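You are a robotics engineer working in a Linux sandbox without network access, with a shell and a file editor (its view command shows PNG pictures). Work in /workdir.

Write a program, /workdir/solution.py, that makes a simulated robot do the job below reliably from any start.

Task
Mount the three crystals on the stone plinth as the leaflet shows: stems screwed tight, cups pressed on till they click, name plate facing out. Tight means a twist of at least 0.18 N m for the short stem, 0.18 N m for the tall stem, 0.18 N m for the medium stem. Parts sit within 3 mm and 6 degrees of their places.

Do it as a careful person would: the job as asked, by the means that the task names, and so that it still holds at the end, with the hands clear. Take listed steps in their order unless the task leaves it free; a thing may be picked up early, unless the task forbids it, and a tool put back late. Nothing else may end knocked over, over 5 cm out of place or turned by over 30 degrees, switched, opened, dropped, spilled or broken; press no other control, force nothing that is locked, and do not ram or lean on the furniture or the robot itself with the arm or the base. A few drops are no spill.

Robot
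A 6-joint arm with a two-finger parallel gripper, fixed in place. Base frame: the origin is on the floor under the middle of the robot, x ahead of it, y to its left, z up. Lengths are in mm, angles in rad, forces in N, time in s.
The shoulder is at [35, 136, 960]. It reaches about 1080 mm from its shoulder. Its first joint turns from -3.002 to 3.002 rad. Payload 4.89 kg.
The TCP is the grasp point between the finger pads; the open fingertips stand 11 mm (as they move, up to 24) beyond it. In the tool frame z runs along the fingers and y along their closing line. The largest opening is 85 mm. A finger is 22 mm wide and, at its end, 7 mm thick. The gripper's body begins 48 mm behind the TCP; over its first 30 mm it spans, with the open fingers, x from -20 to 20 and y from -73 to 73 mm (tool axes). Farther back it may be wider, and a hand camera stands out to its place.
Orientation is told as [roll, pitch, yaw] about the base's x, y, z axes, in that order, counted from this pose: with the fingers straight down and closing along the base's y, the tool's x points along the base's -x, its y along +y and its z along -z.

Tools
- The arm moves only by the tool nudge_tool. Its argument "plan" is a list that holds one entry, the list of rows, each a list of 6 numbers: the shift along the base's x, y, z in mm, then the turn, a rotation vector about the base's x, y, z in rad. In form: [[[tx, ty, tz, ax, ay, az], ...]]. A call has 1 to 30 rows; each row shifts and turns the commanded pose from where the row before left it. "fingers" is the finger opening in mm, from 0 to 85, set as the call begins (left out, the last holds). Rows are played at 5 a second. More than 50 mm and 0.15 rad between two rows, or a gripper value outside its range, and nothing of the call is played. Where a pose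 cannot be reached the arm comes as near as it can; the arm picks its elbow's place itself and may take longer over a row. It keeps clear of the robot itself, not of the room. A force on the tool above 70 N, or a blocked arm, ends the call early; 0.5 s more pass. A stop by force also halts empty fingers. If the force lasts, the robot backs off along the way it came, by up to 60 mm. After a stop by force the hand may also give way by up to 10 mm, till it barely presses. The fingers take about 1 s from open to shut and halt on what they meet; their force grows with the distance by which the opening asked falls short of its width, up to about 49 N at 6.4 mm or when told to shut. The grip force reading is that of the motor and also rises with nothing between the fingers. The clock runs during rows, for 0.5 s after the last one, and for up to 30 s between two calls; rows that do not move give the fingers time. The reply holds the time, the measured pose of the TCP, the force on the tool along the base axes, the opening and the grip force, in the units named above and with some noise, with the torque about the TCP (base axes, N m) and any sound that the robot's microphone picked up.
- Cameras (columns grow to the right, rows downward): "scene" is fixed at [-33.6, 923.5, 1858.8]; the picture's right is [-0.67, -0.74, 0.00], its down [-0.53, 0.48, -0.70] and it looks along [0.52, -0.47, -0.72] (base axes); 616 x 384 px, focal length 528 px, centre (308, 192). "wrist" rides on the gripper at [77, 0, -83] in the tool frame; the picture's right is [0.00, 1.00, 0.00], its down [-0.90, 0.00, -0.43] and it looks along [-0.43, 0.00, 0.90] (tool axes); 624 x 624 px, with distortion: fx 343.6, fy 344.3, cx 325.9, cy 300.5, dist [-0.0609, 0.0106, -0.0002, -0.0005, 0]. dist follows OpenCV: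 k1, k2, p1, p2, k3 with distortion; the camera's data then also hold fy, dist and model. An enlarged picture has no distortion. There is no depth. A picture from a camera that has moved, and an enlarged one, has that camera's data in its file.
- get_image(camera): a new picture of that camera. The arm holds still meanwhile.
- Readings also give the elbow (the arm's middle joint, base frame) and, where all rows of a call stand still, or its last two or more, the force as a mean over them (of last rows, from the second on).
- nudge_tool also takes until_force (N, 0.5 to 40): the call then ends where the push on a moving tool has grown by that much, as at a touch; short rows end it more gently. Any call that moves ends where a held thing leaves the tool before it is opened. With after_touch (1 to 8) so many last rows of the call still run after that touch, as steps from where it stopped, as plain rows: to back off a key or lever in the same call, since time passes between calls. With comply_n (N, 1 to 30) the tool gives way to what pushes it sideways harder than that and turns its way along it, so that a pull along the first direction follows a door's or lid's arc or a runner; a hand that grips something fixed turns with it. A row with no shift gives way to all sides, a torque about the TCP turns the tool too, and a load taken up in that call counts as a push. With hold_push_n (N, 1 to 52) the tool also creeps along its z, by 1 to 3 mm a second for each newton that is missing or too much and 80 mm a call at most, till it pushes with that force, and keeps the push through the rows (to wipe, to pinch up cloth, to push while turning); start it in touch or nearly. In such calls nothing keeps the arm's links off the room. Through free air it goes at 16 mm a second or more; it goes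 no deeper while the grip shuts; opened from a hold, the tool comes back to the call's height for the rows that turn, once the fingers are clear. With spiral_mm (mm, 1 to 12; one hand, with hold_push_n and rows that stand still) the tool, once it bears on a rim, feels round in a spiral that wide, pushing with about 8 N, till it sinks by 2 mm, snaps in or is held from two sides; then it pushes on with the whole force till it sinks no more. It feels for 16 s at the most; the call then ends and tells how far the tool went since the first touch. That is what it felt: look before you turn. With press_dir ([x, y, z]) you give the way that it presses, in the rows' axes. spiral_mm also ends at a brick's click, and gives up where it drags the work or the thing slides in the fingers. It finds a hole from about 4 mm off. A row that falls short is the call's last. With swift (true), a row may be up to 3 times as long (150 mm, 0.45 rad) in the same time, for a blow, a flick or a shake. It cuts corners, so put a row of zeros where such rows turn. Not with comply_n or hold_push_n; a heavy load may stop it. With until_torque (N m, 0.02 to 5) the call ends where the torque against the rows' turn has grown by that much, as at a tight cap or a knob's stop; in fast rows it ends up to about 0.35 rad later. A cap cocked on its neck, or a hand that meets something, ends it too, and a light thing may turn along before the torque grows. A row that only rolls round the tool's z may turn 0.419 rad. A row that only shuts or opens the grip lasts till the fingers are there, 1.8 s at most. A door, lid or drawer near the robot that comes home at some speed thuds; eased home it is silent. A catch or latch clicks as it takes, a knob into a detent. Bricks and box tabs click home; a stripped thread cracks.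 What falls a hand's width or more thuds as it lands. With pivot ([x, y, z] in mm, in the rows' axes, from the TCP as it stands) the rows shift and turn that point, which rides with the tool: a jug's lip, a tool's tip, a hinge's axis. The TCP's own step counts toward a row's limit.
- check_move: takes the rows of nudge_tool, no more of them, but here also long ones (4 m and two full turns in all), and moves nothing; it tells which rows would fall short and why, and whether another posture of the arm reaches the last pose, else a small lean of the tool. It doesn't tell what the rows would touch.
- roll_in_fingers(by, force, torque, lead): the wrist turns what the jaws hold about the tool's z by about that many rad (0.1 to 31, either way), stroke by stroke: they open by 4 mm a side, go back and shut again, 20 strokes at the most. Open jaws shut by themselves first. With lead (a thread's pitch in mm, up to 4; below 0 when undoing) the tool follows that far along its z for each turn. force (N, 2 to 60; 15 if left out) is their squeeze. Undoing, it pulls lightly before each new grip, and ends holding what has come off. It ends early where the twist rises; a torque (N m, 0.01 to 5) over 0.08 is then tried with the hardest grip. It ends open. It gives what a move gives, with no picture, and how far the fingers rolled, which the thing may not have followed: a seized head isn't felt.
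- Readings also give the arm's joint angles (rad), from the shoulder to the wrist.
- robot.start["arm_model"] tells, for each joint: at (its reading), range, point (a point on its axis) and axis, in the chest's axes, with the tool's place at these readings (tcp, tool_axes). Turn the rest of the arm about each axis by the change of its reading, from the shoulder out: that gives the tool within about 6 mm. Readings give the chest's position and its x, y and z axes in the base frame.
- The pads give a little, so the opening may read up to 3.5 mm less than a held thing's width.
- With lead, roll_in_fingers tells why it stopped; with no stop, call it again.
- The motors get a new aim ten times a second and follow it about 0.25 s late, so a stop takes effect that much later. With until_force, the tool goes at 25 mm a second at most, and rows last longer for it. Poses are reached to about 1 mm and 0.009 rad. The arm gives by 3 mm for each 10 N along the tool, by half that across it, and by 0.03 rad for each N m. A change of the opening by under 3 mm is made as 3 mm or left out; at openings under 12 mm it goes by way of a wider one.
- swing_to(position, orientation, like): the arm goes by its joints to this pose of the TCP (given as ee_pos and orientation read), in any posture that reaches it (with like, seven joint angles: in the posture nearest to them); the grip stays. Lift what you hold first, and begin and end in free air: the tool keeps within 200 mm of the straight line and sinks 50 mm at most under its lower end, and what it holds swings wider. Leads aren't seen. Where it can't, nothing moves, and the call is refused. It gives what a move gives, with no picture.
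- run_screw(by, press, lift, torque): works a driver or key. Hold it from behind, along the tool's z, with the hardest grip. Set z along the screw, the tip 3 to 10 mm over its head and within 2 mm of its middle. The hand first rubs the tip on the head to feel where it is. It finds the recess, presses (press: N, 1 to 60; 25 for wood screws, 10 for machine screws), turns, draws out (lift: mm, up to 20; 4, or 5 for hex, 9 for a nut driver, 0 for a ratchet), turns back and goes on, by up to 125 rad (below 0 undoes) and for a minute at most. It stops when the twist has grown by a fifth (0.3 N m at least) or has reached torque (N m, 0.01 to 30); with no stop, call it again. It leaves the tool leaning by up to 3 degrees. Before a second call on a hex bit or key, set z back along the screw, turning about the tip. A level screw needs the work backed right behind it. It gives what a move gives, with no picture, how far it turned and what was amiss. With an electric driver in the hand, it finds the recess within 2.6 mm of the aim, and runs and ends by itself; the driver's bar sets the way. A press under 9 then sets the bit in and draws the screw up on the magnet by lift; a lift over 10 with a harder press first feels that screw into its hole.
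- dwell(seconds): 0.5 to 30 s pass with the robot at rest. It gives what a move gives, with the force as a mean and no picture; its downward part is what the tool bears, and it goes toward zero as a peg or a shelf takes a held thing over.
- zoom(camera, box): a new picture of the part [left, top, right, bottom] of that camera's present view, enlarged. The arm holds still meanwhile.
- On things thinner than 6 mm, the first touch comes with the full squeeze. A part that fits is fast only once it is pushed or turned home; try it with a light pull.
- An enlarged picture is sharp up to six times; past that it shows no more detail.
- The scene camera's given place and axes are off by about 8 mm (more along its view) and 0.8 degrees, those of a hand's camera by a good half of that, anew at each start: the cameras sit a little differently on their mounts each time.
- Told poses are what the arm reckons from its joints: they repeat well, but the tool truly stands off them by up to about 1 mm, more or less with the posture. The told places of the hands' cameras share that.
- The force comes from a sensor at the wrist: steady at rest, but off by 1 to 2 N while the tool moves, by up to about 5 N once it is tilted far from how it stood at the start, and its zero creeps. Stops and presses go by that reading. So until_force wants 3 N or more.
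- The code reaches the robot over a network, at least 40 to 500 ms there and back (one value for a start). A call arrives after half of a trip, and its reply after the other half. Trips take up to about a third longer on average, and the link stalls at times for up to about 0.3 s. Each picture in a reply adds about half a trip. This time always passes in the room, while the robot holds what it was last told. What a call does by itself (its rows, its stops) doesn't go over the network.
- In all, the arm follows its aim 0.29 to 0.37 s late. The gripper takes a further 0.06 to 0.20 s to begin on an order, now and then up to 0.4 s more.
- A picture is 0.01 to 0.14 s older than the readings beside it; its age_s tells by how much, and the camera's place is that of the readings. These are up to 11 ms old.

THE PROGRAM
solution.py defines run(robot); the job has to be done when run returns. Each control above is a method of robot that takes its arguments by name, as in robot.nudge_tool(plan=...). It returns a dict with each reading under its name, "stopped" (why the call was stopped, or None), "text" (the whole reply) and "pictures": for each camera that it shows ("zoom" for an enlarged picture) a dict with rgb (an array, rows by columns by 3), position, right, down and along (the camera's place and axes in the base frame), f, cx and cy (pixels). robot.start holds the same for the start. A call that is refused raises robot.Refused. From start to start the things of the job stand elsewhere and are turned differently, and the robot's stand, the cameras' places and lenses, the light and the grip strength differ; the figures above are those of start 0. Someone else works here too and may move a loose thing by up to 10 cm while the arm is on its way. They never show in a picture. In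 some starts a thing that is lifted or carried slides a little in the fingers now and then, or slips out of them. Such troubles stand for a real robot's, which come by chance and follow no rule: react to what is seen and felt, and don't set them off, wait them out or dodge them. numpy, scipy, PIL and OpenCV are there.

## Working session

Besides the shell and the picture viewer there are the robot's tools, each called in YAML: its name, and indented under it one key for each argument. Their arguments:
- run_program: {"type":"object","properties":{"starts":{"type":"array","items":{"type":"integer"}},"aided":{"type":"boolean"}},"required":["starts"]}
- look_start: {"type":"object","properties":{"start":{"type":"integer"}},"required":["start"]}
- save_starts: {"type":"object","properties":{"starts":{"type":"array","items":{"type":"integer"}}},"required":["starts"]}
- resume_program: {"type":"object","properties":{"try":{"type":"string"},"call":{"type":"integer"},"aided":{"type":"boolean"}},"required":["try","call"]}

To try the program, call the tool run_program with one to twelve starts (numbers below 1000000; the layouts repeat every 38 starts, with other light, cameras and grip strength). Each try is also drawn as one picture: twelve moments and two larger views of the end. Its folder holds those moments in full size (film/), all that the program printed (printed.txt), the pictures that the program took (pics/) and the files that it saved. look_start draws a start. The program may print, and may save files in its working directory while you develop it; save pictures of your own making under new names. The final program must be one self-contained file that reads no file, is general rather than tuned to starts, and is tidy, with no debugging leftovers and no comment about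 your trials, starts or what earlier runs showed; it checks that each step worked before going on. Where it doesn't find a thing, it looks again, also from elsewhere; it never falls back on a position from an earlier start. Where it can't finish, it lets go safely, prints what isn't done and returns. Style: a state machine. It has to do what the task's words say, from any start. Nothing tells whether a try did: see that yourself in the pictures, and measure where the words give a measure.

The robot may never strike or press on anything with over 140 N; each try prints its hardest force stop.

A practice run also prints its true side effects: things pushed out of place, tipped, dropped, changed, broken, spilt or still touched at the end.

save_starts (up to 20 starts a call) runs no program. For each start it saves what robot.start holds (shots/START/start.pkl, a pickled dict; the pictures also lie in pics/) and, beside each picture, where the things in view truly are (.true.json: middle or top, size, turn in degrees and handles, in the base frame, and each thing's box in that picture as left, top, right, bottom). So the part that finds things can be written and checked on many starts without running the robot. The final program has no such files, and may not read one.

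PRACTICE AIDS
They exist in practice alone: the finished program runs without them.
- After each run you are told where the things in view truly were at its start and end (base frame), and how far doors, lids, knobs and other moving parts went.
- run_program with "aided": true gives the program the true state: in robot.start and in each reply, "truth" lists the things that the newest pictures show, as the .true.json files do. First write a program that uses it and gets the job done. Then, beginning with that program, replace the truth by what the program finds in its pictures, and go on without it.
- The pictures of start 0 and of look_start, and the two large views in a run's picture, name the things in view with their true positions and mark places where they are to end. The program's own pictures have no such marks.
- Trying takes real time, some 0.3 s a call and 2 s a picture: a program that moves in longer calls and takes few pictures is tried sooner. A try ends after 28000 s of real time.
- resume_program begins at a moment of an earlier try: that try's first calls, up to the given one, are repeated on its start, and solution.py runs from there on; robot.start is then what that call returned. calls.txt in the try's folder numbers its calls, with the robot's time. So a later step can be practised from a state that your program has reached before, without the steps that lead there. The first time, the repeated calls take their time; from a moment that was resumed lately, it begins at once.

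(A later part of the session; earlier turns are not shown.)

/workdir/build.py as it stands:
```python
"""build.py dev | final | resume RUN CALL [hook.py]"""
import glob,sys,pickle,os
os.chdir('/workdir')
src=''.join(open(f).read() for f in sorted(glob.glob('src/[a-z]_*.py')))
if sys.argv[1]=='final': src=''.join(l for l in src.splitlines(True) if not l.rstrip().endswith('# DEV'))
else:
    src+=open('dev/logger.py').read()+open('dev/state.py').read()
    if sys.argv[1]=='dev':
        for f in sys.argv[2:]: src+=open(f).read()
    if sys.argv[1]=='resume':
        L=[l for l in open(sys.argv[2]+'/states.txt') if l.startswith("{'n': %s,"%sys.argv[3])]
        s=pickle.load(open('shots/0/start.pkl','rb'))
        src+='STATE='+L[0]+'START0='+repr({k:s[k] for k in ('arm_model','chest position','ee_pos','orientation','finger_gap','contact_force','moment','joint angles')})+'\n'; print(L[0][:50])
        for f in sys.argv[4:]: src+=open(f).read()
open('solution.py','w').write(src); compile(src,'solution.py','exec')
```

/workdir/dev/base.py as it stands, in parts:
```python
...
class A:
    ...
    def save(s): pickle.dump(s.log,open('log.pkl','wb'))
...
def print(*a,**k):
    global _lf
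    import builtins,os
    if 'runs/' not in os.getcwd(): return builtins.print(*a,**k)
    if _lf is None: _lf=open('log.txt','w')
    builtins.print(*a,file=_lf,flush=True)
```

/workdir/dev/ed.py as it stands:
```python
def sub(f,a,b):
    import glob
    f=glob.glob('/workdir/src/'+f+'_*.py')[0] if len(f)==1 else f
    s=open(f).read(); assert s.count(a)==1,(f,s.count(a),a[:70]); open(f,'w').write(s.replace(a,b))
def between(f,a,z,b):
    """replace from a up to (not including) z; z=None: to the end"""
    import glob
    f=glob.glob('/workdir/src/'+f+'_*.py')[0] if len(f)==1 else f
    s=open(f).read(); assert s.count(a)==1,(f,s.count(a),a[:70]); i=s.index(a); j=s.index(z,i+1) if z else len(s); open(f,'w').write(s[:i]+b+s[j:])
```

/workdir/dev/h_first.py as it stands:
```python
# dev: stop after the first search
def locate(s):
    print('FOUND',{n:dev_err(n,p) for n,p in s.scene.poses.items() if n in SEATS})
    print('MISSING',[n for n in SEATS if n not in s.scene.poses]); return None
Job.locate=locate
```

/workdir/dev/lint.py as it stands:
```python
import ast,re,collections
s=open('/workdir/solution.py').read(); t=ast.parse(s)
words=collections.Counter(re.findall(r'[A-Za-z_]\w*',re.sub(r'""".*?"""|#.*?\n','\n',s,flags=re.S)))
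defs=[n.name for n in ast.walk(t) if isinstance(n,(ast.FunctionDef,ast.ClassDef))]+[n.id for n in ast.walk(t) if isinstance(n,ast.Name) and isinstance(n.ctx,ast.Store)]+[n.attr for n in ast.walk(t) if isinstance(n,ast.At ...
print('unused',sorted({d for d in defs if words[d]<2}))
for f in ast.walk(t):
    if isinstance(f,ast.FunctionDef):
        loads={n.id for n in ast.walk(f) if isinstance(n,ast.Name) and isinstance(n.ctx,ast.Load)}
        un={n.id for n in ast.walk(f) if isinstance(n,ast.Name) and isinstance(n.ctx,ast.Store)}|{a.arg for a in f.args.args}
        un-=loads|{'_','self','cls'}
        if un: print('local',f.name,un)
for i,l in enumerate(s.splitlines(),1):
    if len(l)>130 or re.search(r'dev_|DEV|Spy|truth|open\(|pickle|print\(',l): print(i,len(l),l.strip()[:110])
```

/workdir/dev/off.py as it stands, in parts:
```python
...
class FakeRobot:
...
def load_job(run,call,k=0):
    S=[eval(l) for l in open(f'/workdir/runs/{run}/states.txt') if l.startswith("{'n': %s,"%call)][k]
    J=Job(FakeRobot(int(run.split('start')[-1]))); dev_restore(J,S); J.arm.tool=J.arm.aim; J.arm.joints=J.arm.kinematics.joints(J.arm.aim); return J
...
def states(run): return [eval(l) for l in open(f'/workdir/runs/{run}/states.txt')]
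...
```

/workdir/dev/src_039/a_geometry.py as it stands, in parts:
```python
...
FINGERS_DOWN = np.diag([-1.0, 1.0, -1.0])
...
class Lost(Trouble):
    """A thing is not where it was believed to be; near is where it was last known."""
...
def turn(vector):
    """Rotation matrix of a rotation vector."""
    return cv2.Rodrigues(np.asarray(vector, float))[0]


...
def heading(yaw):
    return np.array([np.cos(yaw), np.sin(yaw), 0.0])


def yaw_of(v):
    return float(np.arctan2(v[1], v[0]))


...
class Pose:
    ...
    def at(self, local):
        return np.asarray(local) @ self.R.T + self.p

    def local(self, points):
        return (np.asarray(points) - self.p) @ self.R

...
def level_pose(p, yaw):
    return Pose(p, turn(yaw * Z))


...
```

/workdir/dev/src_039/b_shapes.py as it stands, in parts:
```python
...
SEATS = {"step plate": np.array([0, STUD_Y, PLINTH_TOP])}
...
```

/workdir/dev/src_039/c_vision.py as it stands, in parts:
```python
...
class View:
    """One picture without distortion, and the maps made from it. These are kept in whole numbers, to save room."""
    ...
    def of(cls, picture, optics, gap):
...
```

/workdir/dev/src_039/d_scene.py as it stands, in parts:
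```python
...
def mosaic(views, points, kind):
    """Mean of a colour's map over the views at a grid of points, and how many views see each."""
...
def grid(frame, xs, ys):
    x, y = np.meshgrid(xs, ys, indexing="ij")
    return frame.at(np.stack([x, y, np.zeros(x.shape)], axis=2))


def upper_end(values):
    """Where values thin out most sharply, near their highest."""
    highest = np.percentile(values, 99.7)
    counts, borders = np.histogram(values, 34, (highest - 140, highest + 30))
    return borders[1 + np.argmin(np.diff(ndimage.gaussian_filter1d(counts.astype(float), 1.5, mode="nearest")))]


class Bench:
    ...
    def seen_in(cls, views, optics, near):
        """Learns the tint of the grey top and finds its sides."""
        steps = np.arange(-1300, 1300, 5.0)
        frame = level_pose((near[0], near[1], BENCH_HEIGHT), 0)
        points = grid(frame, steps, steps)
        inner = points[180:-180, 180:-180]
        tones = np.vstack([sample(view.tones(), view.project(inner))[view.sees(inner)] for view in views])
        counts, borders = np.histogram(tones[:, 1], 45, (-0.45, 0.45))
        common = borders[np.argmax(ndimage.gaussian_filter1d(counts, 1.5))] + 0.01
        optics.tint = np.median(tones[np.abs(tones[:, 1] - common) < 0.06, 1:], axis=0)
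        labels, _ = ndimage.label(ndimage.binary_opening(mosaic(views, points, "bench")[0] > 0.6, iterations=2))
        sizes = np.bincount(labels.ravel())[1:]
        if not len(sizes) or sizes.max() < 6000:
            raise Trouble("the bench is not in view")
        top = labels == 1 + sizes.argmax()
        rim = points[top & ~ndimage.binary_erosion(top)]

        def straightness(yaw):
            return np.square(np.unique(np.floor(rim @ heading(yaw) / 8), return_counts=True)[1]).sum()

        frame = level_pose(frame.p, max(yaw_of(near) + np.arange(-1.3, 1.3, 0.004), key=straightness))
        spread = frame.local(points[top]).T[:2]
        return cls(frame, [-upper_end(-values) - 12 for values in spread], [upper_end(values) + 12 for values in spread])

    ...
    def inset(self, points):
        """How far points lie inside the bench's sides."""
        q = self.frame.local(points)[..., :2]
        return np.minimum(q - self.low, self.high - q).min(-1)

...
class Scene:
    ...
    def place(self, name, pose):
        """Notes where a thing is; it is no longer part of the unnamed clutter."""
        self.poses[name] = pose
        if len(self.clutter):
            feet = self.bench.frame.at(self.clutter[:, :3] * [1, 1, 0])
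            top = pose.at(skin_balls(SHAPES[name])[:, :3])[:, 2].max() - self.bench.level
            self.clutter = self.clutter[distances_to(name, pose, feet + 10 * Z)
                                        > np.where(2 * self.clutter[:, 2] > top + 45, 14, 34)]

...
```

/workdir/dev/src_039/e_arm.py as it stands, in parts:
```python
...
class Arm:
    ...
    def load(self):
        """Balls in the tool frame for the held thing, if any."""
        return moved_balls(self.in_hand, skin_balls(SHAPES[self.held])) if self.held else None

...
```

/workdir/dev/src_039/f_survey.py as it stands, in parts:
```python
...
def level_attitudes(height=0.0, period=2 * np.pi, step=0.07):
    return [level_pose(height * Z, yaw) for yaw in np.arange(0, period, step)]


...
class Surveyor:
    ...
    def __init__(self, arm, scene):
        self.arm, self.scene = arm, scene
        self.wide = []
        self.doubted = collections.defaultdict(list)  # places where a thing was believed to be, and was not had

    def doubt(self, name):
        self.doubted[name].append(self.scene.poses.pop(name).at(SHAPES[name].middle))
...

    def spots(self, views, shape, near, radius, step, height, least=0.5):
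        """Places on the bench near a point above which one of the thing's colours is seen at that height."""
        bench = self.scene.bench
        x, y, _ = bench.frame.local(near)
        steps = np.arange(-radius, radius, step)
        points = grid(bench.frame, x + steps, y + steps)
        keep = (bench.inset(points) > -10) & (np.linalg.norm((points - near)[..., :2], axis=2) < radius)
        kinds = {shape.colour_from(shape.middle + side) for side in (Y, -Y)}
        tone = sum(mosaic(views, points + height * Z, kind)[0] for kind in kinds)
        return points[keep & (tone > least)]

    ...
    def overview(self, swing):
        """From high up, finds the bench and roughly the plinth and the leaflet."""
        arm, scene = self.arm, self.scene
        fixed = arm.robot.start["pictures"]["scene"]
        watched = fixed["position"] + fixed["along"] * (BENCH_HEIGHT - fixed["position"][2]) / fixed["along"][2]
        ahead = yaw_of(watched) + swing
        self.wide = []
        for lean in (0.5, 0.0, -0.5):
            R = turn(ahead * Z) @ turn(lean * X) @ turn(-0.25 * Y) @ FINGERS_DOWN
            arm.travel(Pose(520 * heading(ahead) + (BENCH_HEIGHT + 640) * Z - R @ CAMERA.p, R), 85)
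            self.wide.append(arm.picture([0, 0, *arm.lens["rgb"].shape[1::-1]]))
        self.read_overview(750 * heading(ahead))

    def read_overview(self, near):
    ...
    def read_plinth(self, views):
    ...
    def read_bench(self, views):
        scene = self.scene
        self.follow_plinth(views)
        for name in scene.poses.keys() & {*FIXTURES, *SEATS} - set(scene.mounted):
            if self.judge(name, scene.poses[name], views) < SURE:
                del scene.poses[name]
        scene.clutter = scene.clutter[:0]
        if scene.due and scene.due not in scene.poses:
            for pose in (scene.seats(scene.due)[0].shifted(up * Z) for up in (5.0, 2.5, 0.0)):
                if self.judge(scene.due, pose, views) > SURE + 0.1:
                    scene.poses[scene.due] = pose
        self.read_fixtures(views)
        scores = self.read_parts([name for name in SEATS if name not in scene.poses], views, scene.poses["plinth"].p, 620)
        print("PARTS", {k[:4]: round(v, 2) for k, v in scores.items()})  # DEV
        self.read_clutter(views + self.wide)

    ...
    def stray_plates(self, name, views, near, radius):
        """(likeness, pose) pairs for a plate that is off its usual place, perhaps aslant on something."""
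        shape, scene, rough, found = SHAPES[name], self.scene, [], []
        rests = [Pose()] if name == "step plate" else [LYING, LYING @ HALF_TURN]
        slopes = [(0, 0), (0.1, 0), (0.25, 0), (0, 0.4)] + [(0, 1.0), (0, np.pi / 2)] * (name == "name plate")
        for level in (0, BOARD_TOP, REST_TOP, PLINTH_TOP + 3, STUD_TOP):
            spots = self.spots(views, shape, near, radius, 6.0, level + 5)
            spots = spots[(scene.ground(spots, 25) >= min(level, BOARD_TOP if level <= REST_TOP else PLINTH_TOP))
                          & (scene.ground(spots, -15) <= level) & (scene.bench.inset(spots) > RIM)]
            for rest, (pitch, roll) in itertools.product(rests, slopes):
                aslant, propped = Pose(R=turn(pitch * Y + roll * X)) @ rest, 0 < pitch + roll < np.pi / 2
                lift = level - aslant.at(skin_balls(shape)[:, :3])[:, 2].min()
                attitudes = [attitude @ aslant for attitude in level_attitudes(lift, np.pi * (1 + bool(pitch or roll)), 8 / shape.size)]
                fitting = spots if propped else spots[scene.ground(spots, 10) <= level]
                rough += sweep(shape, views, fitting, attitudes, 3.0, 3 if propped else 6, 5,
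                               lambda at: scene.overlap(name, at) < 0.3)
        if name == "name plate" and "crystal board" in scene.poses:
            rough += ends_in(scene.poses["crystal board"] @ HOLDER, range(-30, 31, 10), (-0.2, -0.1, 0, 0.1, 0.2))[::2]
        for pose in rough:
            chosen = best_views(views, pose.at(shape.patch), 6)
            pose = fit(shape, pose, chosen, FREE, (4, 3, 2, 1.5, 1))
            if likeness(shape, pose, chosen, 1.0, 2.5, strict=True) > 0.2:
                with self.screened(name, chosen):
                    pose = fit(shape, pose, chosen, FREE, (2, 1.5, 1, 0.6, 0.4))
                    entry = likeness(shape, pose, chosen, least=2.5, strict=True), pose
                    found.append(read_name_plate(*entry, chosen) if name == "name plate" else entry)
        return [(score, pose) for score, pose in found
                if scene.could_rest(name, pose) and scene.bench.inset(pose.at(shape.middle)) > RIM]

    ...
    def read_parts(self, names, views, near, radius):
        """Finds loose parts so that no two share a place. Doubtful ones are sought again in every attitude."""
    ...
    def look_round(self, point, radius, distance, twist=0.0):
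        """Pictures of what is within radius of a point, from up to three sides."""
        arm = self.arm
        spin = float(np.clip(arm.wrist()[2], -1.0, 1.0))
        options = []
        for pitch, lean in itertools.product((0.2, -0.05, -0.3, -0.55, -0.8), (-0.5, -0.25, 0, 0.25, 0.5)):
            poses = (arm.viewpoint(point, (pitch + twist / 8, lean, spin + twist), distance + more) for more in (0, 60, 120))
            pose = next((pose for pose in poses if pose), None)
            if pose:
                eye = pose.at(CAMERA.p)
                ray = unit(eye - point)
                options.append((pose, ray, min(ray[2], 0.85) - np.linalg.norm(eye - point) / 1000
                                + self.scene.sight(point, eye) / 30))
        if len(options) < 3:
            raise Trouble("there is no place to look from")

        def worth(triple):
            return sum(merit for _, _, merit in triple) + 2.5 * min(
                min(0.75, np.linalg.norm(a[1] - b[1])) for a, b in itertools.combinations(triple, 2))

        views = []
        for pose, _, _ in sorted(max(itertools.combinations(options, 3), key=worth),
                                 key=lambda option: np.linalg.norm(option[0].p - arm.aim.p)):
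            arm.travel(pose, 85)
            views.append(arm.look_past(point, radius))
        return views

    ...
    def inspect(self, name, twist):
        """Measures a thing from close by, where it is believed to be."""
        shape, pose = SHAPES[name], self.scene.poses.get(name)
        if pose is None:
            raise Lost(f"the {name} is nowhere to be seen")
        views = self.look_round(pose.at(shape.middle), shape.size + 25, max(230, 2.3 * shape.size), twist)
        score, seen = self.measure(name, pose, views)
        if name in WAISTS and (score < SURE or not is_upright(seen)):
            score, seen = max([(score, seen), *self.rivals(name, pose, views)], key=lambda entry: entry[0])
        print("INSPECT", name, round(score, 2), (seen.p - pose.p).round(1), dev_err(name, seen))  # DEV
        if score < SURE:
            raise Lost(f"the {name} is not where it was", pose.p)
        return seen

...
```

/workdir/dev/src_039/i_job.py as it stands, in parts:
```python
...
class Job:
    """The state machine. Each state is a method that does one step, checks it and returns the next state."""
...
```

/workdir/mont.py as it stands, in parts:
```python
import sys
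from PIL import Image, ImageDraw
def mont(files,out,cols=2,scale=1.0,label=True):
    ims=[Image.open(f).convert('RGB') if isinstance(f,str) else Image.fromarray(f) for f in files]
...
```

run_program:
  starts: [104]
  aided: true

```text
start 104: the program ran to its end; ended at 71 s after 50 calls; force stops 0; side effects: none; picture: runs/040_start104/film.png
truly, at the start (base frame, mm): stone plinth middle [664.0, -24.0, 764.0], turned -101.0 degrees; step plate middle [545.0, -45.0, 761.0], turned -90.0 degrees; name plate middle [750.0, -269.0, 765.0], turned -56.0 degrees; rose quartz ball middle [502.0, -412.0, 764.0], turned -50.0 degrees; amethyst point middle [524.0, -193.0, 778.0], turned -13.0 degrees; selenite tower middle [458.0, -102.0, 774.0], turned 121.0 degrees; short stem middle [503.0, 240.0, 753.0], turned 28.0 degrees; claw cup middle [453.0, 77.0, 757.0], turned -113.0 degrees; tall stem middle [886.0, 90.0, 753.0], turned -136.0 degrees; deep cup middle [874.0, 284.0, 756.0], turned -77.0 degrees; medium stem middle [671.0, 197.0, 763.0], turned -125.0 degrees; wide cup middle [836.0, 221.0, 750.0], turned 65.0 degrees; blue lead middle [555.0, 490.0, 743.0]; peg board middle [640.0, 235.0, 749.0], turned -90.0 degrees; blue plug middle [648.0, 454.0, 746.0], turned -90.0 degrees; blue plug middle [648.0, 526.0, 746.0], turned -90.0 degrees
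truly, at the end (base frame, mm): stone plinth middle [664.0, -24.0, 764.0], turned -101.0 degrees; step plate middle [545.0, -45.0, 761.0], turned -90.0 degrees; name plate middle [750.0, -269.0, 765.0], turned -56.0 degrees; amethyst point middle [524.0, -193.0, 778.0], turned -13.0 degrees; selenite tower middle [458.0, -102.0, 774.0], turned 121.0 degrees; short stem middle [503.0, 240.0, 753.0], turned 28.0 degrees; claw cup middle [453.0, 77.0, 757.0], turned -113.0 degrees; tall stem middle [886.0, 90.0, 753.0], turned -136.0 degrees; deep cup middle [874.0, 284.0, 756.0], turned -77.0 degrees; medium stem middle [671.0, 197.0, 763.0], turned -125.0 degrees; wide cup middle [836.0, 221.0, 750.0], turned 65.0 degrees; crystal board middle [688.0, -311.0, 749.0], turned -56.0 degrees; crystal stand leaflet middle [1026.0, -139.0, 873.0], turned -91.0 degrees
```

```bash
cd /workdir && python build.py final; grep 'PARTS\|MISSING' runs/040_start104/log.txt; sed -n '/^def likeness/,/^def calibrate/p' src/c_vision.py; sed -n '/^def sweep/,/^$/p' src/c_vision.py | head -5; grep -n '^def \|^class \|    def ' src/c_vision.py
```

```text
PARTS {'shor': 0.48, 'tall': 0.57, 'medi': 0.56, 'claw': 0.6, 'deep': 0.66, 'wide': 0.66, 'rose': 0.93, 'amet': 0.67, 'sele': 0.64}
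MISSING []
def likeness(shape, pose, views, spread=0.6, least=1.0, strict=False):
    """From 0 to 1: how much of the outline shows there, in at least so many views.

    Its colour must be right too; for pale things only if strict, as the hand's shadow dulls them from close by.
    """
    found = traces(views, shape, pose, 3 * spread)
    if not found:
        return 0.0
    edge = sum(trace.found(spread) for trace in found) / (sum(trace.weights.sum() for trace in found) + 3)
    patch = pose.at(shape.patch)
    tones = np.concatenate([t.view.colour(t.colour, patch)[t.view.sees(patch)] for t in found])
    excused = shape.colour in ("white", "stone", "pink") and not strict
    colour = max(ramp(tones.sum() / (len(tones) + 1e-6), 0.15, 0.7), 0.85 * excused)
    return float(edge * colour * min(1.0, len(tones) / len(patch) / least))


def sweep(shape, views, spots, attitudes, grain, keep, count=4, allowed=lambda pose: True):
    """Tries the thing at all spots (n x 3) in all attitudes (poses relative to a spot); the best poses."""
    scores = np.zeros((len(attitudes), len(spots)), np.float32)
    size = np.abs(shape.patch - shape.patch.mean(0)).max()
    tiles = np.unique(np.floor(spots[:, :2] / (70 * grain)), axis=0, return_inverse=True)[1].ravel()
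    for tile in np.unique(tiles):
        members = np.flatnonzero(tiles == tile)
        middle = spots[members].mean(0)
        around = np.vstack([spots[members][::1 + len(members) // 20] + size * d for d in (X, -X, Y, -Y)])
        votes, seen = np.zeros((2, len(attitudes), len(members)))
        for view in best_views(views, around, count):
            view = view.plumb(middle[2], grain)
            eye, (rows, columns) = view.camera.p, view.free.shape
            table = view.edge_votes * (view.free > 0)
            for k, attitude in enumerate(attitudes):
                pose = attitude.shifted(middle)
                outline = shape.outline(pose.local(eye))
                outline = outline[::1 + len(outline) // 70]
                points, patch = pose.at(outline[:, :3]), pose.at(shape.patch[::1 + len(shape.patch) // 14])
                uv = view.project(points)
                along = view.project(points + outline[:, 3:6] @ pose.R.T) - uv
                weights = outline[:, 6] * np.linalg.norm(along, axis=1)
                bins = np.rint(np.arctan2(along[:, 0], -along[:, 1]) / np.pi * view.BINS).astype(int) % view.BINS
                shifts = np.rint((spots[members] - middle)[:, :2] * [-1, 1] / view.grain(patch.mean(0))).astype(int)
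                pixels = np.rint(np.vstack([uv, view.project(patch)])).astype(int)
                u = np.clip(shifts[:, :1] + pixels[:, 0], 0, columns - 1)
                index = np.clip(shifts[:, 1:] + pixels[:, 1], 0, rows - 1) * columns + u
                edge = table.take(index[:, :len(uv)] + bins * rows * columns) @ (0.01 * weights / weights.sum())
                shown = view.free.take(index[:, len(uv):]).mean(1)
                tone = view.colour_map(shape.colour_from(pose.local(eye))).take(index[:, len(uv):]).mean(1)
                votes[k] += edge * ramp(tone / (255 * shown + 1e-6), 0.1, 0.8)
                seen[k] += shown
        scores[:, members] = votes / (seen + 0.3)
    best, tried = [], []
    column = 0 if isinstance(shape, Flat) else 2
    while len(best) < keep and len(tried) < 6 * keep and scores.size and scores.max() > 0.08:
        k, n = np.unravel_index(np.argmax(scores), scores.shape)
        pose = attitudes[k].shifted(spots[n])
        tried.append(n)
        best += [pose] * int(allowed(pose))
        away = np.linalg.norm(spots - spots[n], axis=1) / grain
        alike = [other.R[:, column] @ pose.R[:, column] > 0.9 for other in attitudes]
        scores[np.ix_(alike, away < 6)] = 0
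        if np.sum(away[tried] < 14) >= 3:
            scores[:, away < 14] = 0
    return best


def sweep(shape, views, spots, attitudes, grain, keep, count=4, allowed=lambda pose: True):
    """Tries the thing at all spots (n x 3) in all attitudes (poses relative to a spot); the best poses."""
    scores = np.zeros((len(attitudes), len(spots)), np.float32)
    size = np.abs(shape.patch - shape.patch.mean(0)).max()
    tiles = np.unique(np.floor(spots[:, :2] / (70 * grain)), axis=0, return_inverse=True)[1].ravel()
3:def ramp(value, zero, one):
7:def sample(image, uv):
13:class Optics:
16:    def __init__(self):
21:class View:
26:    def __init__(self, rgb, free, told, focal, centre, optics, blur=0.7):
33:    def of(cls, picture, optics, gap):
44:    def camera(self):
48:    def tool(self):
51:    def hide(self, corners, rim=1):
57:    def project(self, points):
61:    def sees(self, points):
65:    def grain(self, point):
69:    def tones(self):
74:    def _slopes(self):
85:    def _edges(self):
88:    def edges(self, uv):
91:    def colour_map(self, kind):
114:    def colour(self, kind, points):
118:    def plumb(self, level, grain):
140:    def edge_votes(self):
152:def best_views(views, points, count):
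159:    def worth(entry):
171:class Trace:
174:    def __init__(self, view, shape, pose, reach):
200:    def _near(self, moved, spread):
203:    def targets(self, moved, spread):
210:    def found(self, spread):
213:    def lever(self, about):
218:def apart(shape, a, b):
223:def traces(views, shape, pose, reach):
227:def solve(found, levers, spread, give):
245:def fit(shape, pose, views, give, spreads=(2.5, 1.5, 0.9, 0.5, 0.3), axes=np.eye(3)):
256:def calibrate(optics, plinth, views):
268:def likeness(shape, pose, views, spread=0.6, least=1.0, strict=False):
284:def sweep(shape, views, spots, attitudes, grain, keep, count=4, allowed=lambda pose: True):
```

```bash
cd /workdir && ls runs/039_start104/pics | head -6; cat runs/039_start104/pics/$(ls runs/039_start104/pics | grep zoom | grep json | head -1); echo; head -8 runs/039_start104/calls.txt | cut -c1-200; cat > /tmp/a.py <<'E'
exec(open('/workdir/dev/off.py').read())
S=states('040_start104'); J=load_job('040_start104',S[-1]['n'],-1); b=J.scene.bench
print(b.frame.p,yaw_of(b.frame.R[:,0]),b.low,b.high,{n:round(float(b.inset(p.p))) for n,p in J.scene.poses.items()})
E
OMP_NUM_THREADS=1 timeout 500 python /tmp/a.py; sed -n 21,150p src/c_vision.py
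```

```text
000_scene.json
000_scene.png
000_wrist.json
000_wrist.png
002_zoom.json
002_zoom.png
{"position": [515.3, -72.9, 1380.7], "right": [0.1219, 0.8702, 0.4775], "down": [0.7197, -0.4088, 0.5611], "along": [0.6835, 0.2752, -0.6762], "f": 316.1, "cx": 325.7, "cy": 299.6, "age_s": 0.084}
1 4.0 s nudge_tool
2 4.2 s zoom
3 6.6 s nudge_tool
4 6.8 s zoom
5 9.1 s nudge_tool
6 9.3 s zoom
7 13.8 s nudge_tool
8 14.0 s zoom
[ 742.63 -104.91  739.96] -0.0003459999965481887 [-311.88 -476.97] [ 396.8  1307.05] {'plinth': 234, 'leaflet': 113, 'other leaflet': 134, 'crystal board': 257, 'peg board': 210, 'step plate': 115, 'plate rest': 115, 'name plate': 311, 'short stem': 77, 'tall stem': 291, 'medium stem': 263, 'claw cup': 23, 'deep cup': 264, 'wide cup': 303, 'rose quartz ball': 71, 'amethyst point': 93, 'selenite tower': 28}
class View:
    """One picture without distortion, and the maps made from it. These are kept in whole numbers, to save room."""

    BINS = 8

    def __init__(self, rgb, free, told, focal, centre, optics, blur=0.7):
        self.rgb, self.free, self.told, self.blur = rgb, free, told, blur
        self.focal, self.centre, self.optics = focal, np.array(centre), optics
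        self.screens = None
        self._colours, self._plumb = {}, {}

    @classmethod
    def of(cls, picture, optics, gap):
        rgb = np.uint8(picture["rgb"])
        axes = Rotation.from_matrix(np.column_stack([picture[k] for k in ("right", "down", "along")])).as_matrix()
        view = cls(rgb, np.ones(rgb.shape[:2], np.uint8), Pose(picture["position"], axes),
                   picture["f"], (picture["cx"] - 0.5, picture["cy"] - 0.5), optics)
        rim = round(view.focal * (0.02 if optics.offset.p.any() else 0.1))
        for hull in hand_hulls(gap):
            view.hide(view.tool.at(hull), rim)
        return view

    @property
    def camera(self):
        return self.told @ self.optics.offset

    @property
    def tool(self):
        return self.told @ CAMERA.inverse()

    def hide(self, corners, rim=1):
        """Leaves out what a convex body covers."""
        polygon = [cv2.convexHull(np.int32(np.clip(self.project(corners), -30000, 30000)))]
        cv2.fillPoly(self.free, polygon, 0)
        cv2.polylines(self.free, polygon, True, 0, rim)

    def project(self, points):
        q = self.camera.local(points)
        return q[..., :2] / np.maximum(q[..., 2:], 1.0) * self.focal + self.centre

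    def sees(self, points):
        seen = sample(self.free, self.project(points)) > 0
        return seen & ~self.screens.hide(points, self.camera.p) if self.screens else seen

    def grain(self, point):
        """Millimetres per pixel at a point."""
        return self.camera.local(point)[2] / self.focal

    def tones(self):
        """Per pixel: log brightness and two log colour ratios."""
        r, g, b = cv2.split(np.log(cv2.GaussianBlur(np.float32(self.rgb), (0, 0), self.blur) + 12))
        return cv2.merge([(r + g + b) / 3, r - b, g - (r + b) / 2])

    def _slopes(self):
        """Per pixel: edge strength over the noise, and the edge normal's doubled angle as cosine and sine."""
        image = cv2.GaussianBlur(self.tones() * np.float32([1.0, 1.2, 1.5]), (0, 0), 0.6)
        gx, gy = cv2.Scharr(image, -1, 1, 0, scale=1 / 32), cv2.Scharr(image, -1, 0, 1, scale=1 / 32)
        c, s = sum(cv2.split(gx * gx - gy * gy)), 2 * sum(cv2.split(gx * gy))
        power = np.hypot(c, s) + 1e-12
        strength = np.sqrt(power)
        noise = 0.006 + 3 * np.median(strength[self.free > 0][::7]) if self.free.any() else 1.0
        return np.minimum(strength / np.float32(noise), 127), c / power, s / power

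    def _edges(self):
        return np.int16(256 * cv2.merge(self._slopes()))

    def edges(self, uv):
        return np.moveaxis(sample(self._edges, uv), -1, 0) / np.float32(256)

    def colour_map(self, kind):
        """Per pixel, from 0 to 255: how well it has the colour of this kind of thing."""
        if kind not in self._colours:
            light, warm, green = cv2.split(cv2.GaussianBlur(self.tones(), (0, 0), 0.8))
            warm, green = warm - float(self.optics.tint[0]), green - float(self.optics.tint[1])
            grey = ramp(np.abs(warm), 0.24, 0.12) * ramp(np.abs(green), 0.1, 0.05)
            glare = ramp(light, 5.3, 5.4)
            bench = light[(grey > 0.8) & (self.free > 0) & (glare == 0)]
            light = light - (np.median(bench) if len(bench) > 2000 else np.median(light))
            self._colours = dict(list(self._colours.items())[-1:])
            self._colours[kind] = self.free * np.uint8(255 * {
                "bench": lambda: grey * ramp(light, 0.42, 0.3) * (1 - glare),
                "white": lambda: ramp(np.abs(warm), 0.35, 0.2) * ramp(np.abs(green), 0.1, 0.05) * ramp(light, 0, 0.25),
                "stone": lambda: ramp(warm, 0.75, 0.55) * ramp(light, 0, 0.25),
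                "wood": lambda: ramp(warm, 0.3, 0.5),
                "brass": lambda: np.maximum(ramp(warm, 0.15, 0.45), np.maximum(glare, ramp(light, 0.45, 0.6))),
                "pink": lambda: ramp(green, -0.03, -0.08) * ramp(warm, 0.0, 0.08) * ramp(light, -0.6, -0.3),
                "violet": lambda: ramp(green, -0.08, -0.2) * ramp(warm, 0.15, 0.0),
                "black": lambda: ramp(light, -0.2, -0.6),
                "gloss": lambda: np.maximum(ramp(light, -0.2, -0.6), ramp(warm, 0.4, 0.25)),
            }[kind]())
        return self._colours[kind]

    def colour(self, kind, points):
        """From 0 to 1: how well points have the colour of this kind of thing."""
        return sample(self.colour_map(kind), self.project(points)) / np.float32(255)

    def plumb(self, level, grain):
        """The picture as a camera looking straight down would see it, grain mm per pixel at that level."""
        key = round(level), grain
        if key not in self._plumb:
            camera = self.camera
            focal = (camera.p[2] - level) / grain
            rows, columns = self.free.shape
            to_ray = FINGERS_DOWN @ camera.R @ np.array([[1, 0, -self.centre[0]], [0, 1, -self.centre[1]],
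                                                         [0, 0, self.focal]])
            rays = np.array([[0, 0, 1], [columns, 0, 1], [0, rows, 1], [columns, rows, 1]]) @ to_ray.T
            corners = focal * np.clip(rays[:, :2] / np.maximum(rays[:, 2:], 1e-3), -1.8, 1.8)
            centre, size = -corners.min(0), tuple(int(n) + 2 for n in np.ptp(corners, axis=0))
            warp = np.array([[focal, 0, centre[0]], [0, focal, centre[1]], [0, 0, 1]]) @ to_ray
            rgb = cv2.GaussianBlur(self.rgb, (0, 0), np.hypot(self.blur, 0.35 * self.focal / focal))
            optics = Optics()
            optics.tint = self.optics.tint
            self._plumb = {key: View(cv2.warpPerspective(rgb, warp, size, borderMode=cv2.BORDER_REPLICATE),
                                     cv2.warpPerspective(self.free, warp, size, flags=cv2.INTER_NEAREST),
                                     Pose(camera.p, FINGERS_DOWN), focal, centre, optics, 0.1)}
        return self._plumb[key]

    def edge_votes(self):
        """For each edge direction, in hundredths: how well an edge of that direction is found near each pixel."""
        strength, c, s = self._slopes()
        ridge = ramp(strength / (cv2.dilate(strength, np.ones((3, 3))) + 1e-6), 0.55, 0.85)
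        sure = ridge * strength ** 2 / (strength ** 2 + 1)
        votes = []
        for a in np.arange(self.BINS) * 2 * np.pi / self.BINS:
            vote = np.float32(sure * ramp(c * np.cos(a) + s * np.sin(a), 0.45, 0.9))
            votes.append(cv2.GaussianBlur(cv2.dilate(vote, np.ones((3, 3))), (0, 0), 0.9))
        return np.int8(np.rint(100 * (np.array(votes) - 0.7 * np.mean(votes, axis=0))))
```

```bash
cd /workdir && cat >> dev/off.py <<'E'
def raw_views(run,arm,a,b):
    import json
    out=[]
    for f in sorted(glob.glob(f'/workdir/runs/{run}/pics/*zoom.png'),key=lambda f:int(os.path.basename(f).split('_')[0])):
        n=int(os.path.basename(f).split('_')[0])
        if a<=n<=b: v=View.of(dict(json.load(open(f[:-3]+'json')),rgb=np.array(Image.open(f).convert('RGB'))),arm.optics,85); v.file=f; v.n=n; out.append(v)
    return out
E
cat > /tmp/a.py <<'E'
exec(open('/workdir/dev/off.py').read())
run='039_start104'
J=Job(FakeRobot(104)); sv=J.surveyor; arm=J.arm
print([ (v.n,round(v.focal)) for v in raw_views(run,arm,0,60)])
import json; f={k:np.array(v) for k,v in json.load(open(f'runs/{run}/pics/000_scene.json')).items()}
w=f['position']+f['along']*(740-f['position'][2])/f['along'][2]
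V=[v.n for v in raw_views(run,arm,0,60)]
sv.wide=raw_views(run,arm,0,V[2]); sv.read_overview(750*heading(yaw_of(w))); sv.read_plinth(raw_views(run,arm,V[3],V[9]))
b=J.scene.bench; print(b.frame.p,yaw_of(b.frame.R[:,0]),b.low,b.high,b.inset(np.array([453,77,750.])))
E
OMP_NUM_THREADS=1 timeout 500 python /tmp/a.py
```

```text
[(2, 316), (5, 316), (7, 316), (10, 543), (12, 546), (15, 548), (18, 548), (20, 548), (23, 546), (25, 548), (28, 567), (29, 569), (31, 567), (32, 569), (35, 567), (36, 569), (38, 567), (39, 569), (42, 567), (43, 569), (45, 567), (46, 569), (49, 567), (50, 569), (52, 567), (53, 569), (56, 567), (57, 569), (59, 567), (60, 569)]
[ 742.63 -104.91  739.89] -0.10834612140843258 [-279.78 -483.8 ] [ 341.39 1317.96] -27.820862528831867
```

```bash
cd /workdir && cat > dev/bench_dbg.py <<'E'
exec(open('/workdir/dev/off.py').read())
import json
def basic(run):
    J=Job(FakeRobot(int(run.split('start')[-1]))); sv=J.surveyor; arm=J.arm
    f={k:np.array(v) for k,v in json.load(open(f'runs/{run}/pics/000_scene.json')).items()}
    w=f['position']+f['along']*(740-f['position'][2])/f['along'][2]
    V=raw_views(run,arm,0,40); n=[v.n for v in V]; last=next(k for k in range(len(n)) if n[k+1]==n[k]+1)-1
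    sv.wide=V[:3]; sv.read_overview(750*heading(yaw_of(w))); J.first=J.scene.bench; sv.read_plinth(V[3:last+1]); J.n=n[last]
    return J
def mask(J):
    b=J.scene.bench; steps=np.arange(-1300,1300,5.0); pts=grid(level_pose(b.frame.p,0),steps,steps)
    m,c=mosaic(J.surveyor.wide,pts,'bench'); im=np.uint8(np.dstack([m*255,m*255,np.maximum(m*255,80*(c>0))]))
    im[np.abs(b.inset(pts))<3]=(255,0,0); return im
E
cat > /tmp/a.py <<'E'
exec(open('/workdir/dev/bench_dbg.py').read())
ims=[]
for run in ['039_start104','040_start104']:
    J=basic(run); print(yaw_of(J.first.frame.R[:,0]),yaw_of(J.scene.bench.frame.R[:,0])); ims.append(mask(J))
top=np.hstack(ims); w=np.hstack([cv2.resize(v.rgb,(346,346)) for v in J.surveyor.wide]); w=np.pad(w,((0,0),(0,top.shape[1]-w.shape[1]),(0,0)))
Image.fromarray(np.vstack([top,w])).save('/tmp/a.png')
E
OMP_NUM_THREADS=1 timeout 500 python /tmp/a.py
```

```text
-0.10834612140843258 -0.10834612140843258
-0.11234612140843259 -0.00034612140843248707
```

View /tmp/a.png

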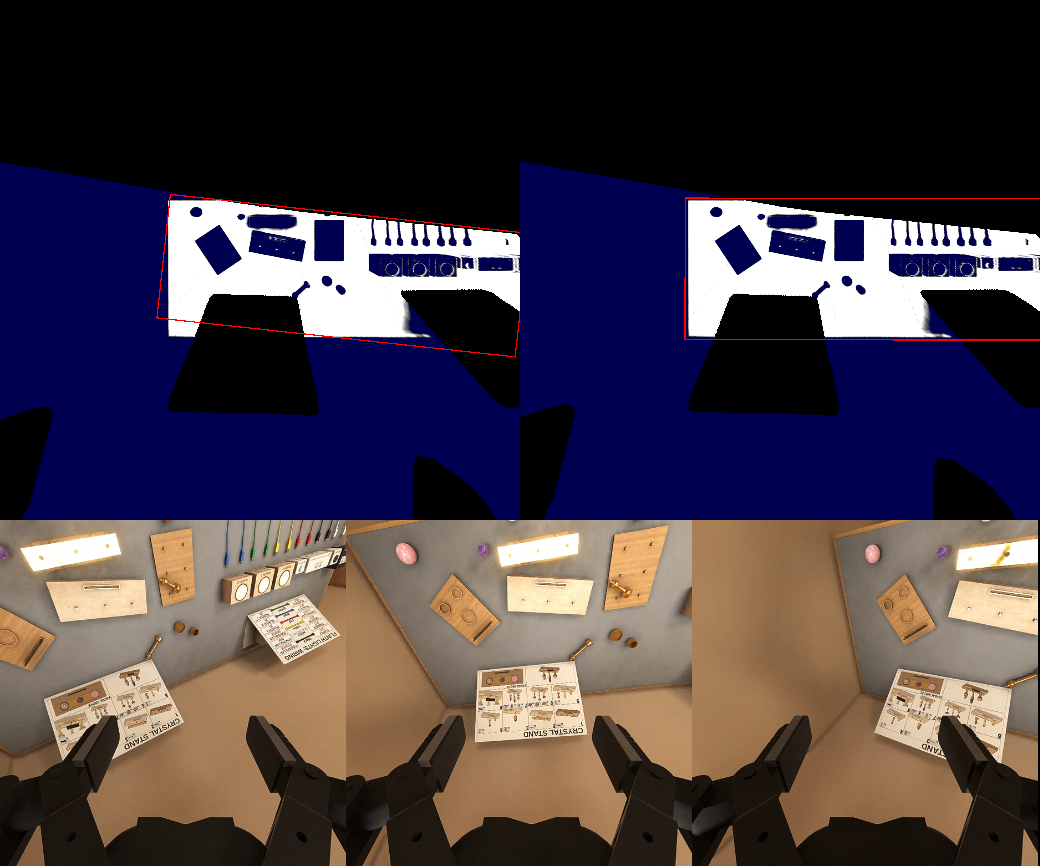

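```bash
cd /workdir && cat > /tmp/e.py <<'E'
exec(open('/workdir/dev/ed.py').read())
sub('d','''        labels, _ = ndimage.label(ndimage.binary_opening(mosaic(views, points, "bench")[0] > 0.6, iterations=2))''',
'''        bare, seen = mosaic(views, points, "bench")
        labels, _ = ndimage.label(ndimage.binary_opening(bare > 0.6, iterations=2))''')
sub('d','rim = points[top & ~ndimage.binary_erosion(top)]','rim = points[top & ~ndimage.binary_erosion(top) & ndimage.binary_erosion(seen > 0, iterations=4)]')
sub('d','''            return np.square(np.unique(np.floor(rim @ heading(yaw) / 8), return_counts=True)[1]).sum()''',
'''            return sum(np.square(np.unique(np.floor(rim @ heading(yaw + side) / 8 + half), return_counts=True)[1]).sum()
                       for side in (0, np.pi / 2) for half in (0, 0.5))''')
sub('d','''        frame = level_pose(frame.p, max(yaw_of(near) + np.arange(-1.3, 1.3, 0.004), key=straightness))
''','''        square = max(np.arange(0, np.pi / 2, 0.004), key=straightness)
        across = min(heading(square), heading(square + np.pi / 2), key=lambda way: np.std(points[top] @ way))
        frame = level_pose(frame.p, yaw_of(across * np.sign(across @ near)))
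''')
sub('f','''        arm, scene = self.arm, self.scene
        fixed =''','''        arm = self.arm
        fixed =''')
sub('f','''        for lean in (0.5, 0.0, -0.5):
            R = turn(ahead * Z) @ turn(lean * X) @ turn(-0.25 * Y) @ FINGERS_DOWN''','''        for lean, pitch in ((0.5, -0.25), (0.0, -0.25), (-0.5, -0.25), (-0.35, 0.1), (0.35, 0.1)):
            R = turn(ahead * Z) @ turn(lean * X) @ turn(pitch * Y) @ FINGERS_DOWN''')
sub('f','''        scores = self.read_parts([name for name in SEATS if name not in scene.poses], views, scene.poses["plinth"].p, 620)
        print("PARTS", {k[:4]: round(v, 2) for k, v in scores.items()})  # DEV
''','''        self.read_parts([name for name in SEATS if name not in scene.poses], views, scene.poses["plinth"].p, 620)
''')
sub('f','''                    poses[name] = pose
        return scores
''','''                    poses[name] = pose
        print("PARTS", {k[:4]: round(v, 2) for k, v in scores.items()})  # DEV
''')
sub('f','''                attitudes = [attitude @ aslant for attitude in level_attitudes(lift, np.pi * (1 + bool(pitch or roll)), 8 / shape.size)]
''','''                period = 2 * np.pi if pitch or roll else np.pi
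                attitudes = [attitude @ aslant for attitude in level_attitudes(lift, period, 8 / shape.size)]
''')
sub('f','''# places where a thing was believed to be, and was not had
''','''# places where a thing was believed to be, and was not had
        self.hunches = collections.defaultdict(list)  # places where a missing thing was looked for from close by
''')
sub('f','''    def spots(self, views''','''    def hunch(self, name):
        """The next place to look for a missing part from close by: at something unnamed, or else round the plinth."""
        scene, plinth, tried = self.scene, self.scene.poses["plinth"], self.hunches[name]
        steps = np.arange(-450, 451, 150)
        for points in (scene.bench.frame.at(scene.clutter[:, :3] * [1, 1, 0]), grid(plinth, steps, steps).reshape(-1, 3)):
            for away, point in sorted(zip(np.linalg.norm(points - plinth.p, axis=1), points), key=lambda entry: entry[0]):
                if away < 600 and scene.bench.inset(point) > 0 and all(np.linalg.norm(point - old) > 140 for old in tried):
                    tried.append(point)
                    return point
        return None

    def spots(self, views''')
sub('f','raise Lost(f"the {name} is nowhere to be seen")','raise Lost(f"the {name} is nowhere to be seen", self.hunch(name))')
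E
python /tmp/e.py; cat > /tmp/a.py <<'E'
exec(open('/workdir/dev/bench_dbg.py').read())
for run in ['039_start%d'%k for k in range(100,108)]:
    J=basic(run); b=J.scene.bench; print(run,np.degrees([yaw_of(J.first.frame.R[:,0]),yaw_of(b.frame.R[:,0])]),b.high-b.low,b.frame.local(np.zeros(3))[:2]-b.low)
E
OMP_NUM_THREADS=1 timeout 550 python /tmp/a.py; python - <<'E'
import glob,numpy as np
for f in sorted(glob.glob('/workdir/runs/0[23]*/states.txt')):
    s=eval(open(f).readline()); b=s['bench']; R=np.array(b[0][1]); print(f.split('/')[3][4:].replace('start',''),'%.1f'%np.degrees(np.arctan2(R[1,0],R[0,0])),'%.0f'%(b[2][0]-b[1][0]),end=' | ')
E
```

```text
039_start100 [ 0.23 -0.16] [ 699.94 1812.78] [-481.47  329.  ]
039_start101 [0. 0.] [ 704. 1819.] [-430.33  878.88]
039_start102 [0. 0.] [ 704. 1819.] [-478.91  328.65]
039_start103 [-44.85 -45.08] [ 831.26 1816.4 ] [-482.94  525.67]
039_start104 [0. 0.] [ 709. 1789.] [-430.63  581.91]
039_start105 [0. 0.] [ 704. 1819.] [-479.18  279.25]
039_start106 [-0.39  0.  ] [ 699. 1774.] [-580.2   526.72]
039_start107 [0. 0.] [ 704. 1809.] [-580.07  620.77]
0 0.0 694 | 12 -0.1 695 | 13 -45.0 699 | 14 -0.2 692 | 19 -0.3 699 | 20 -0.4 697 | 21 -45.0 696 | 8 -0.1 697 | 0 0.0 694 | 12 -0.1 695 | 13 -45.0 699 | 14 -0.2 692 | 19 -0.0 699 | 20 -0.4 697 | 21 -45.0 696 | 8 -0.1 698 | 1 -45.2 701 | 2 0.5 707 | 3 0.1 699 | 4 0.0 699 | 1 -45.2 701 | 12 -0.1 704 | 13 -45.0 699 | 3 0.1 699 | 5 -0.2 704 | 6 -0.5 702 | 7 0.1 699 | 9 -0.3 700 | 15 -0.4 699 | 16 -0.1 699 | 17 0.1 702 | 18 -0.1 696 | 22 -0.3 704 | 23 -0.3 700 | 25 -0.0 699 | 27 -45.1 704 | 25 -0.0 699 | 27 -45.1 704 | 27 -45.1 704 | 23 -0.3 700 | 24 -0.3 702 | 26 -0.4 703 | 28 0.1 705 | 29 -0.3 702 | 31 -0.1 703 | 32 -0.4 703 | 33 -45.1 700 | 34 -45.1 701 | 35 -0.2 703 | 34 -45.1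 701 | 40 0.6 709 | 41 -0.1 704 | 42 -0.1 699 | 43 0.1 699 | 45 -0.3 695 | 46 0.0 702 | 47 -0.4 700 | 48 -0.1 699 | 48 -0.1 699 | 46 0.0 702 | 46 0.0 702 | 48 -0.1 699 | 48 -0.1 699 | 46 0.0 702 | 
```

```bash
cd /workdir && cat > /tmp/a.py <<'E'
exec(open('/workdir/dev/bench_dbg.py').read())
J=basic('039_start103'); print(J.scene.poses.keys())
Image.fromarray(np.hstack([mask(J),cv2.resize(J.surveyor.wide[0].rgb,(520,520))])).save('/tmp/a.png')
E
OMP_NUM_THREADS=1 timeout 500 python /tmp/a.py
```

```text
dict_keys(['plinth', 'leaflet'])
```

View /tmp/a.png

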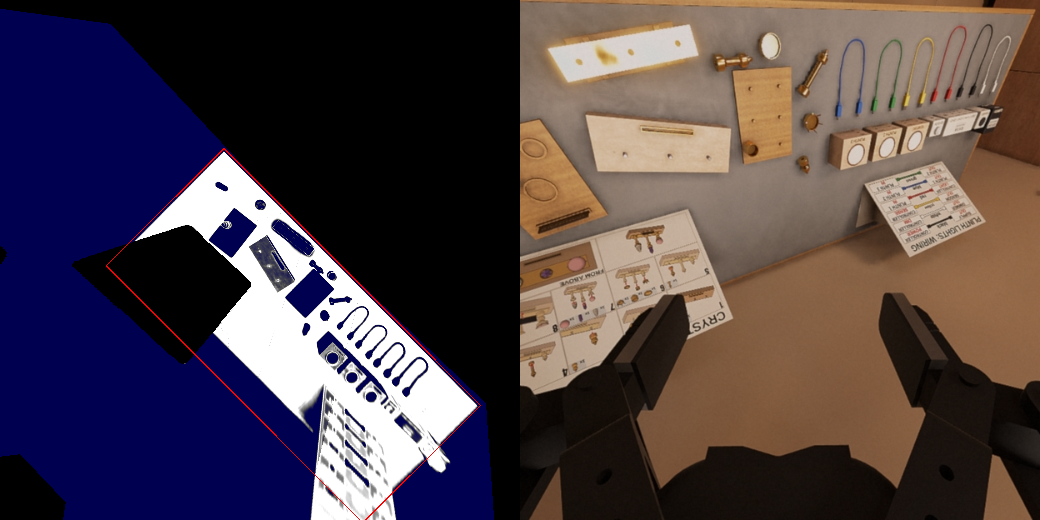

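```bash
cd /workdir && grep -n 'BENCH_HEIGHT *=\|BENCH_HEIGHT,.*=' src/*.py; cat > /tmp/e.py <<'E'
exec(open('/workdir/dev/ed.py').read())
sub('d','''        spread = frame.local(points[top]).T[:2]
        return cls(frame, [-upper_end(-values) - 12 for values in spread], [upper_end(values) + 12 for values in spread])''',
'''        x, y, _ = frame.local(points[top]).T
        front = -upper_end(-x) - 12
        return cls(frame, (front, -upper_end(-y) - 12), (front + BENCH_DEPTH, upper_end(y) + 12))''')
sub('d','"""Learns the tint of the grey top and finds its sides."""','"""Learns the tint of the grey top and finds its front and its ends."""')
E
python /tmp/e.py
```

```text
src/b_shapes.py:224:BENCH_HEIGHT = 740.0  # the usual height of a bench; the calibration measures the true one
```

```bash
cd /workdir && cat > /tmp/e.py <<'E'
exec(open('/workdir/dev/ed.py').read())
sub('d','(front + BENCH_DEPTH, upper_end(y) + 12))','(min(upper_end(x) + 12, front + BENCH_DEPTH), upper_end(y) + 12))')
sub('b','the calibration measures the true one\n','the calibration measures the true one\nBENCH_DEPTH = 705.0  # no more of a grey area than this is trusted to be the bench\n')
E
python /tmp/e.py; python build.py final; python dev/lint.py; sed -i 's/sv.wide=V\[:3\]/sv.wide=V[:5]/; s/V\[3:last+1\]/V[5:last+1]/' dev/bench_dbg.py; python build.py dev dev/h_first.py; rm -rf runs/039_*/pics runs/03[3-8]_*/pics
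```

```text
unused ['__matmul__']
local colour_from {'eye'}
local outline {'eye'}
2457 45 print(f"Setback: {trouble}.")
2513 38 print(f"Mounted: {name}.")
2668 96 print(f"Not done: {', '.join(undone)}." if undone else "The crystal stand is complete.")
```

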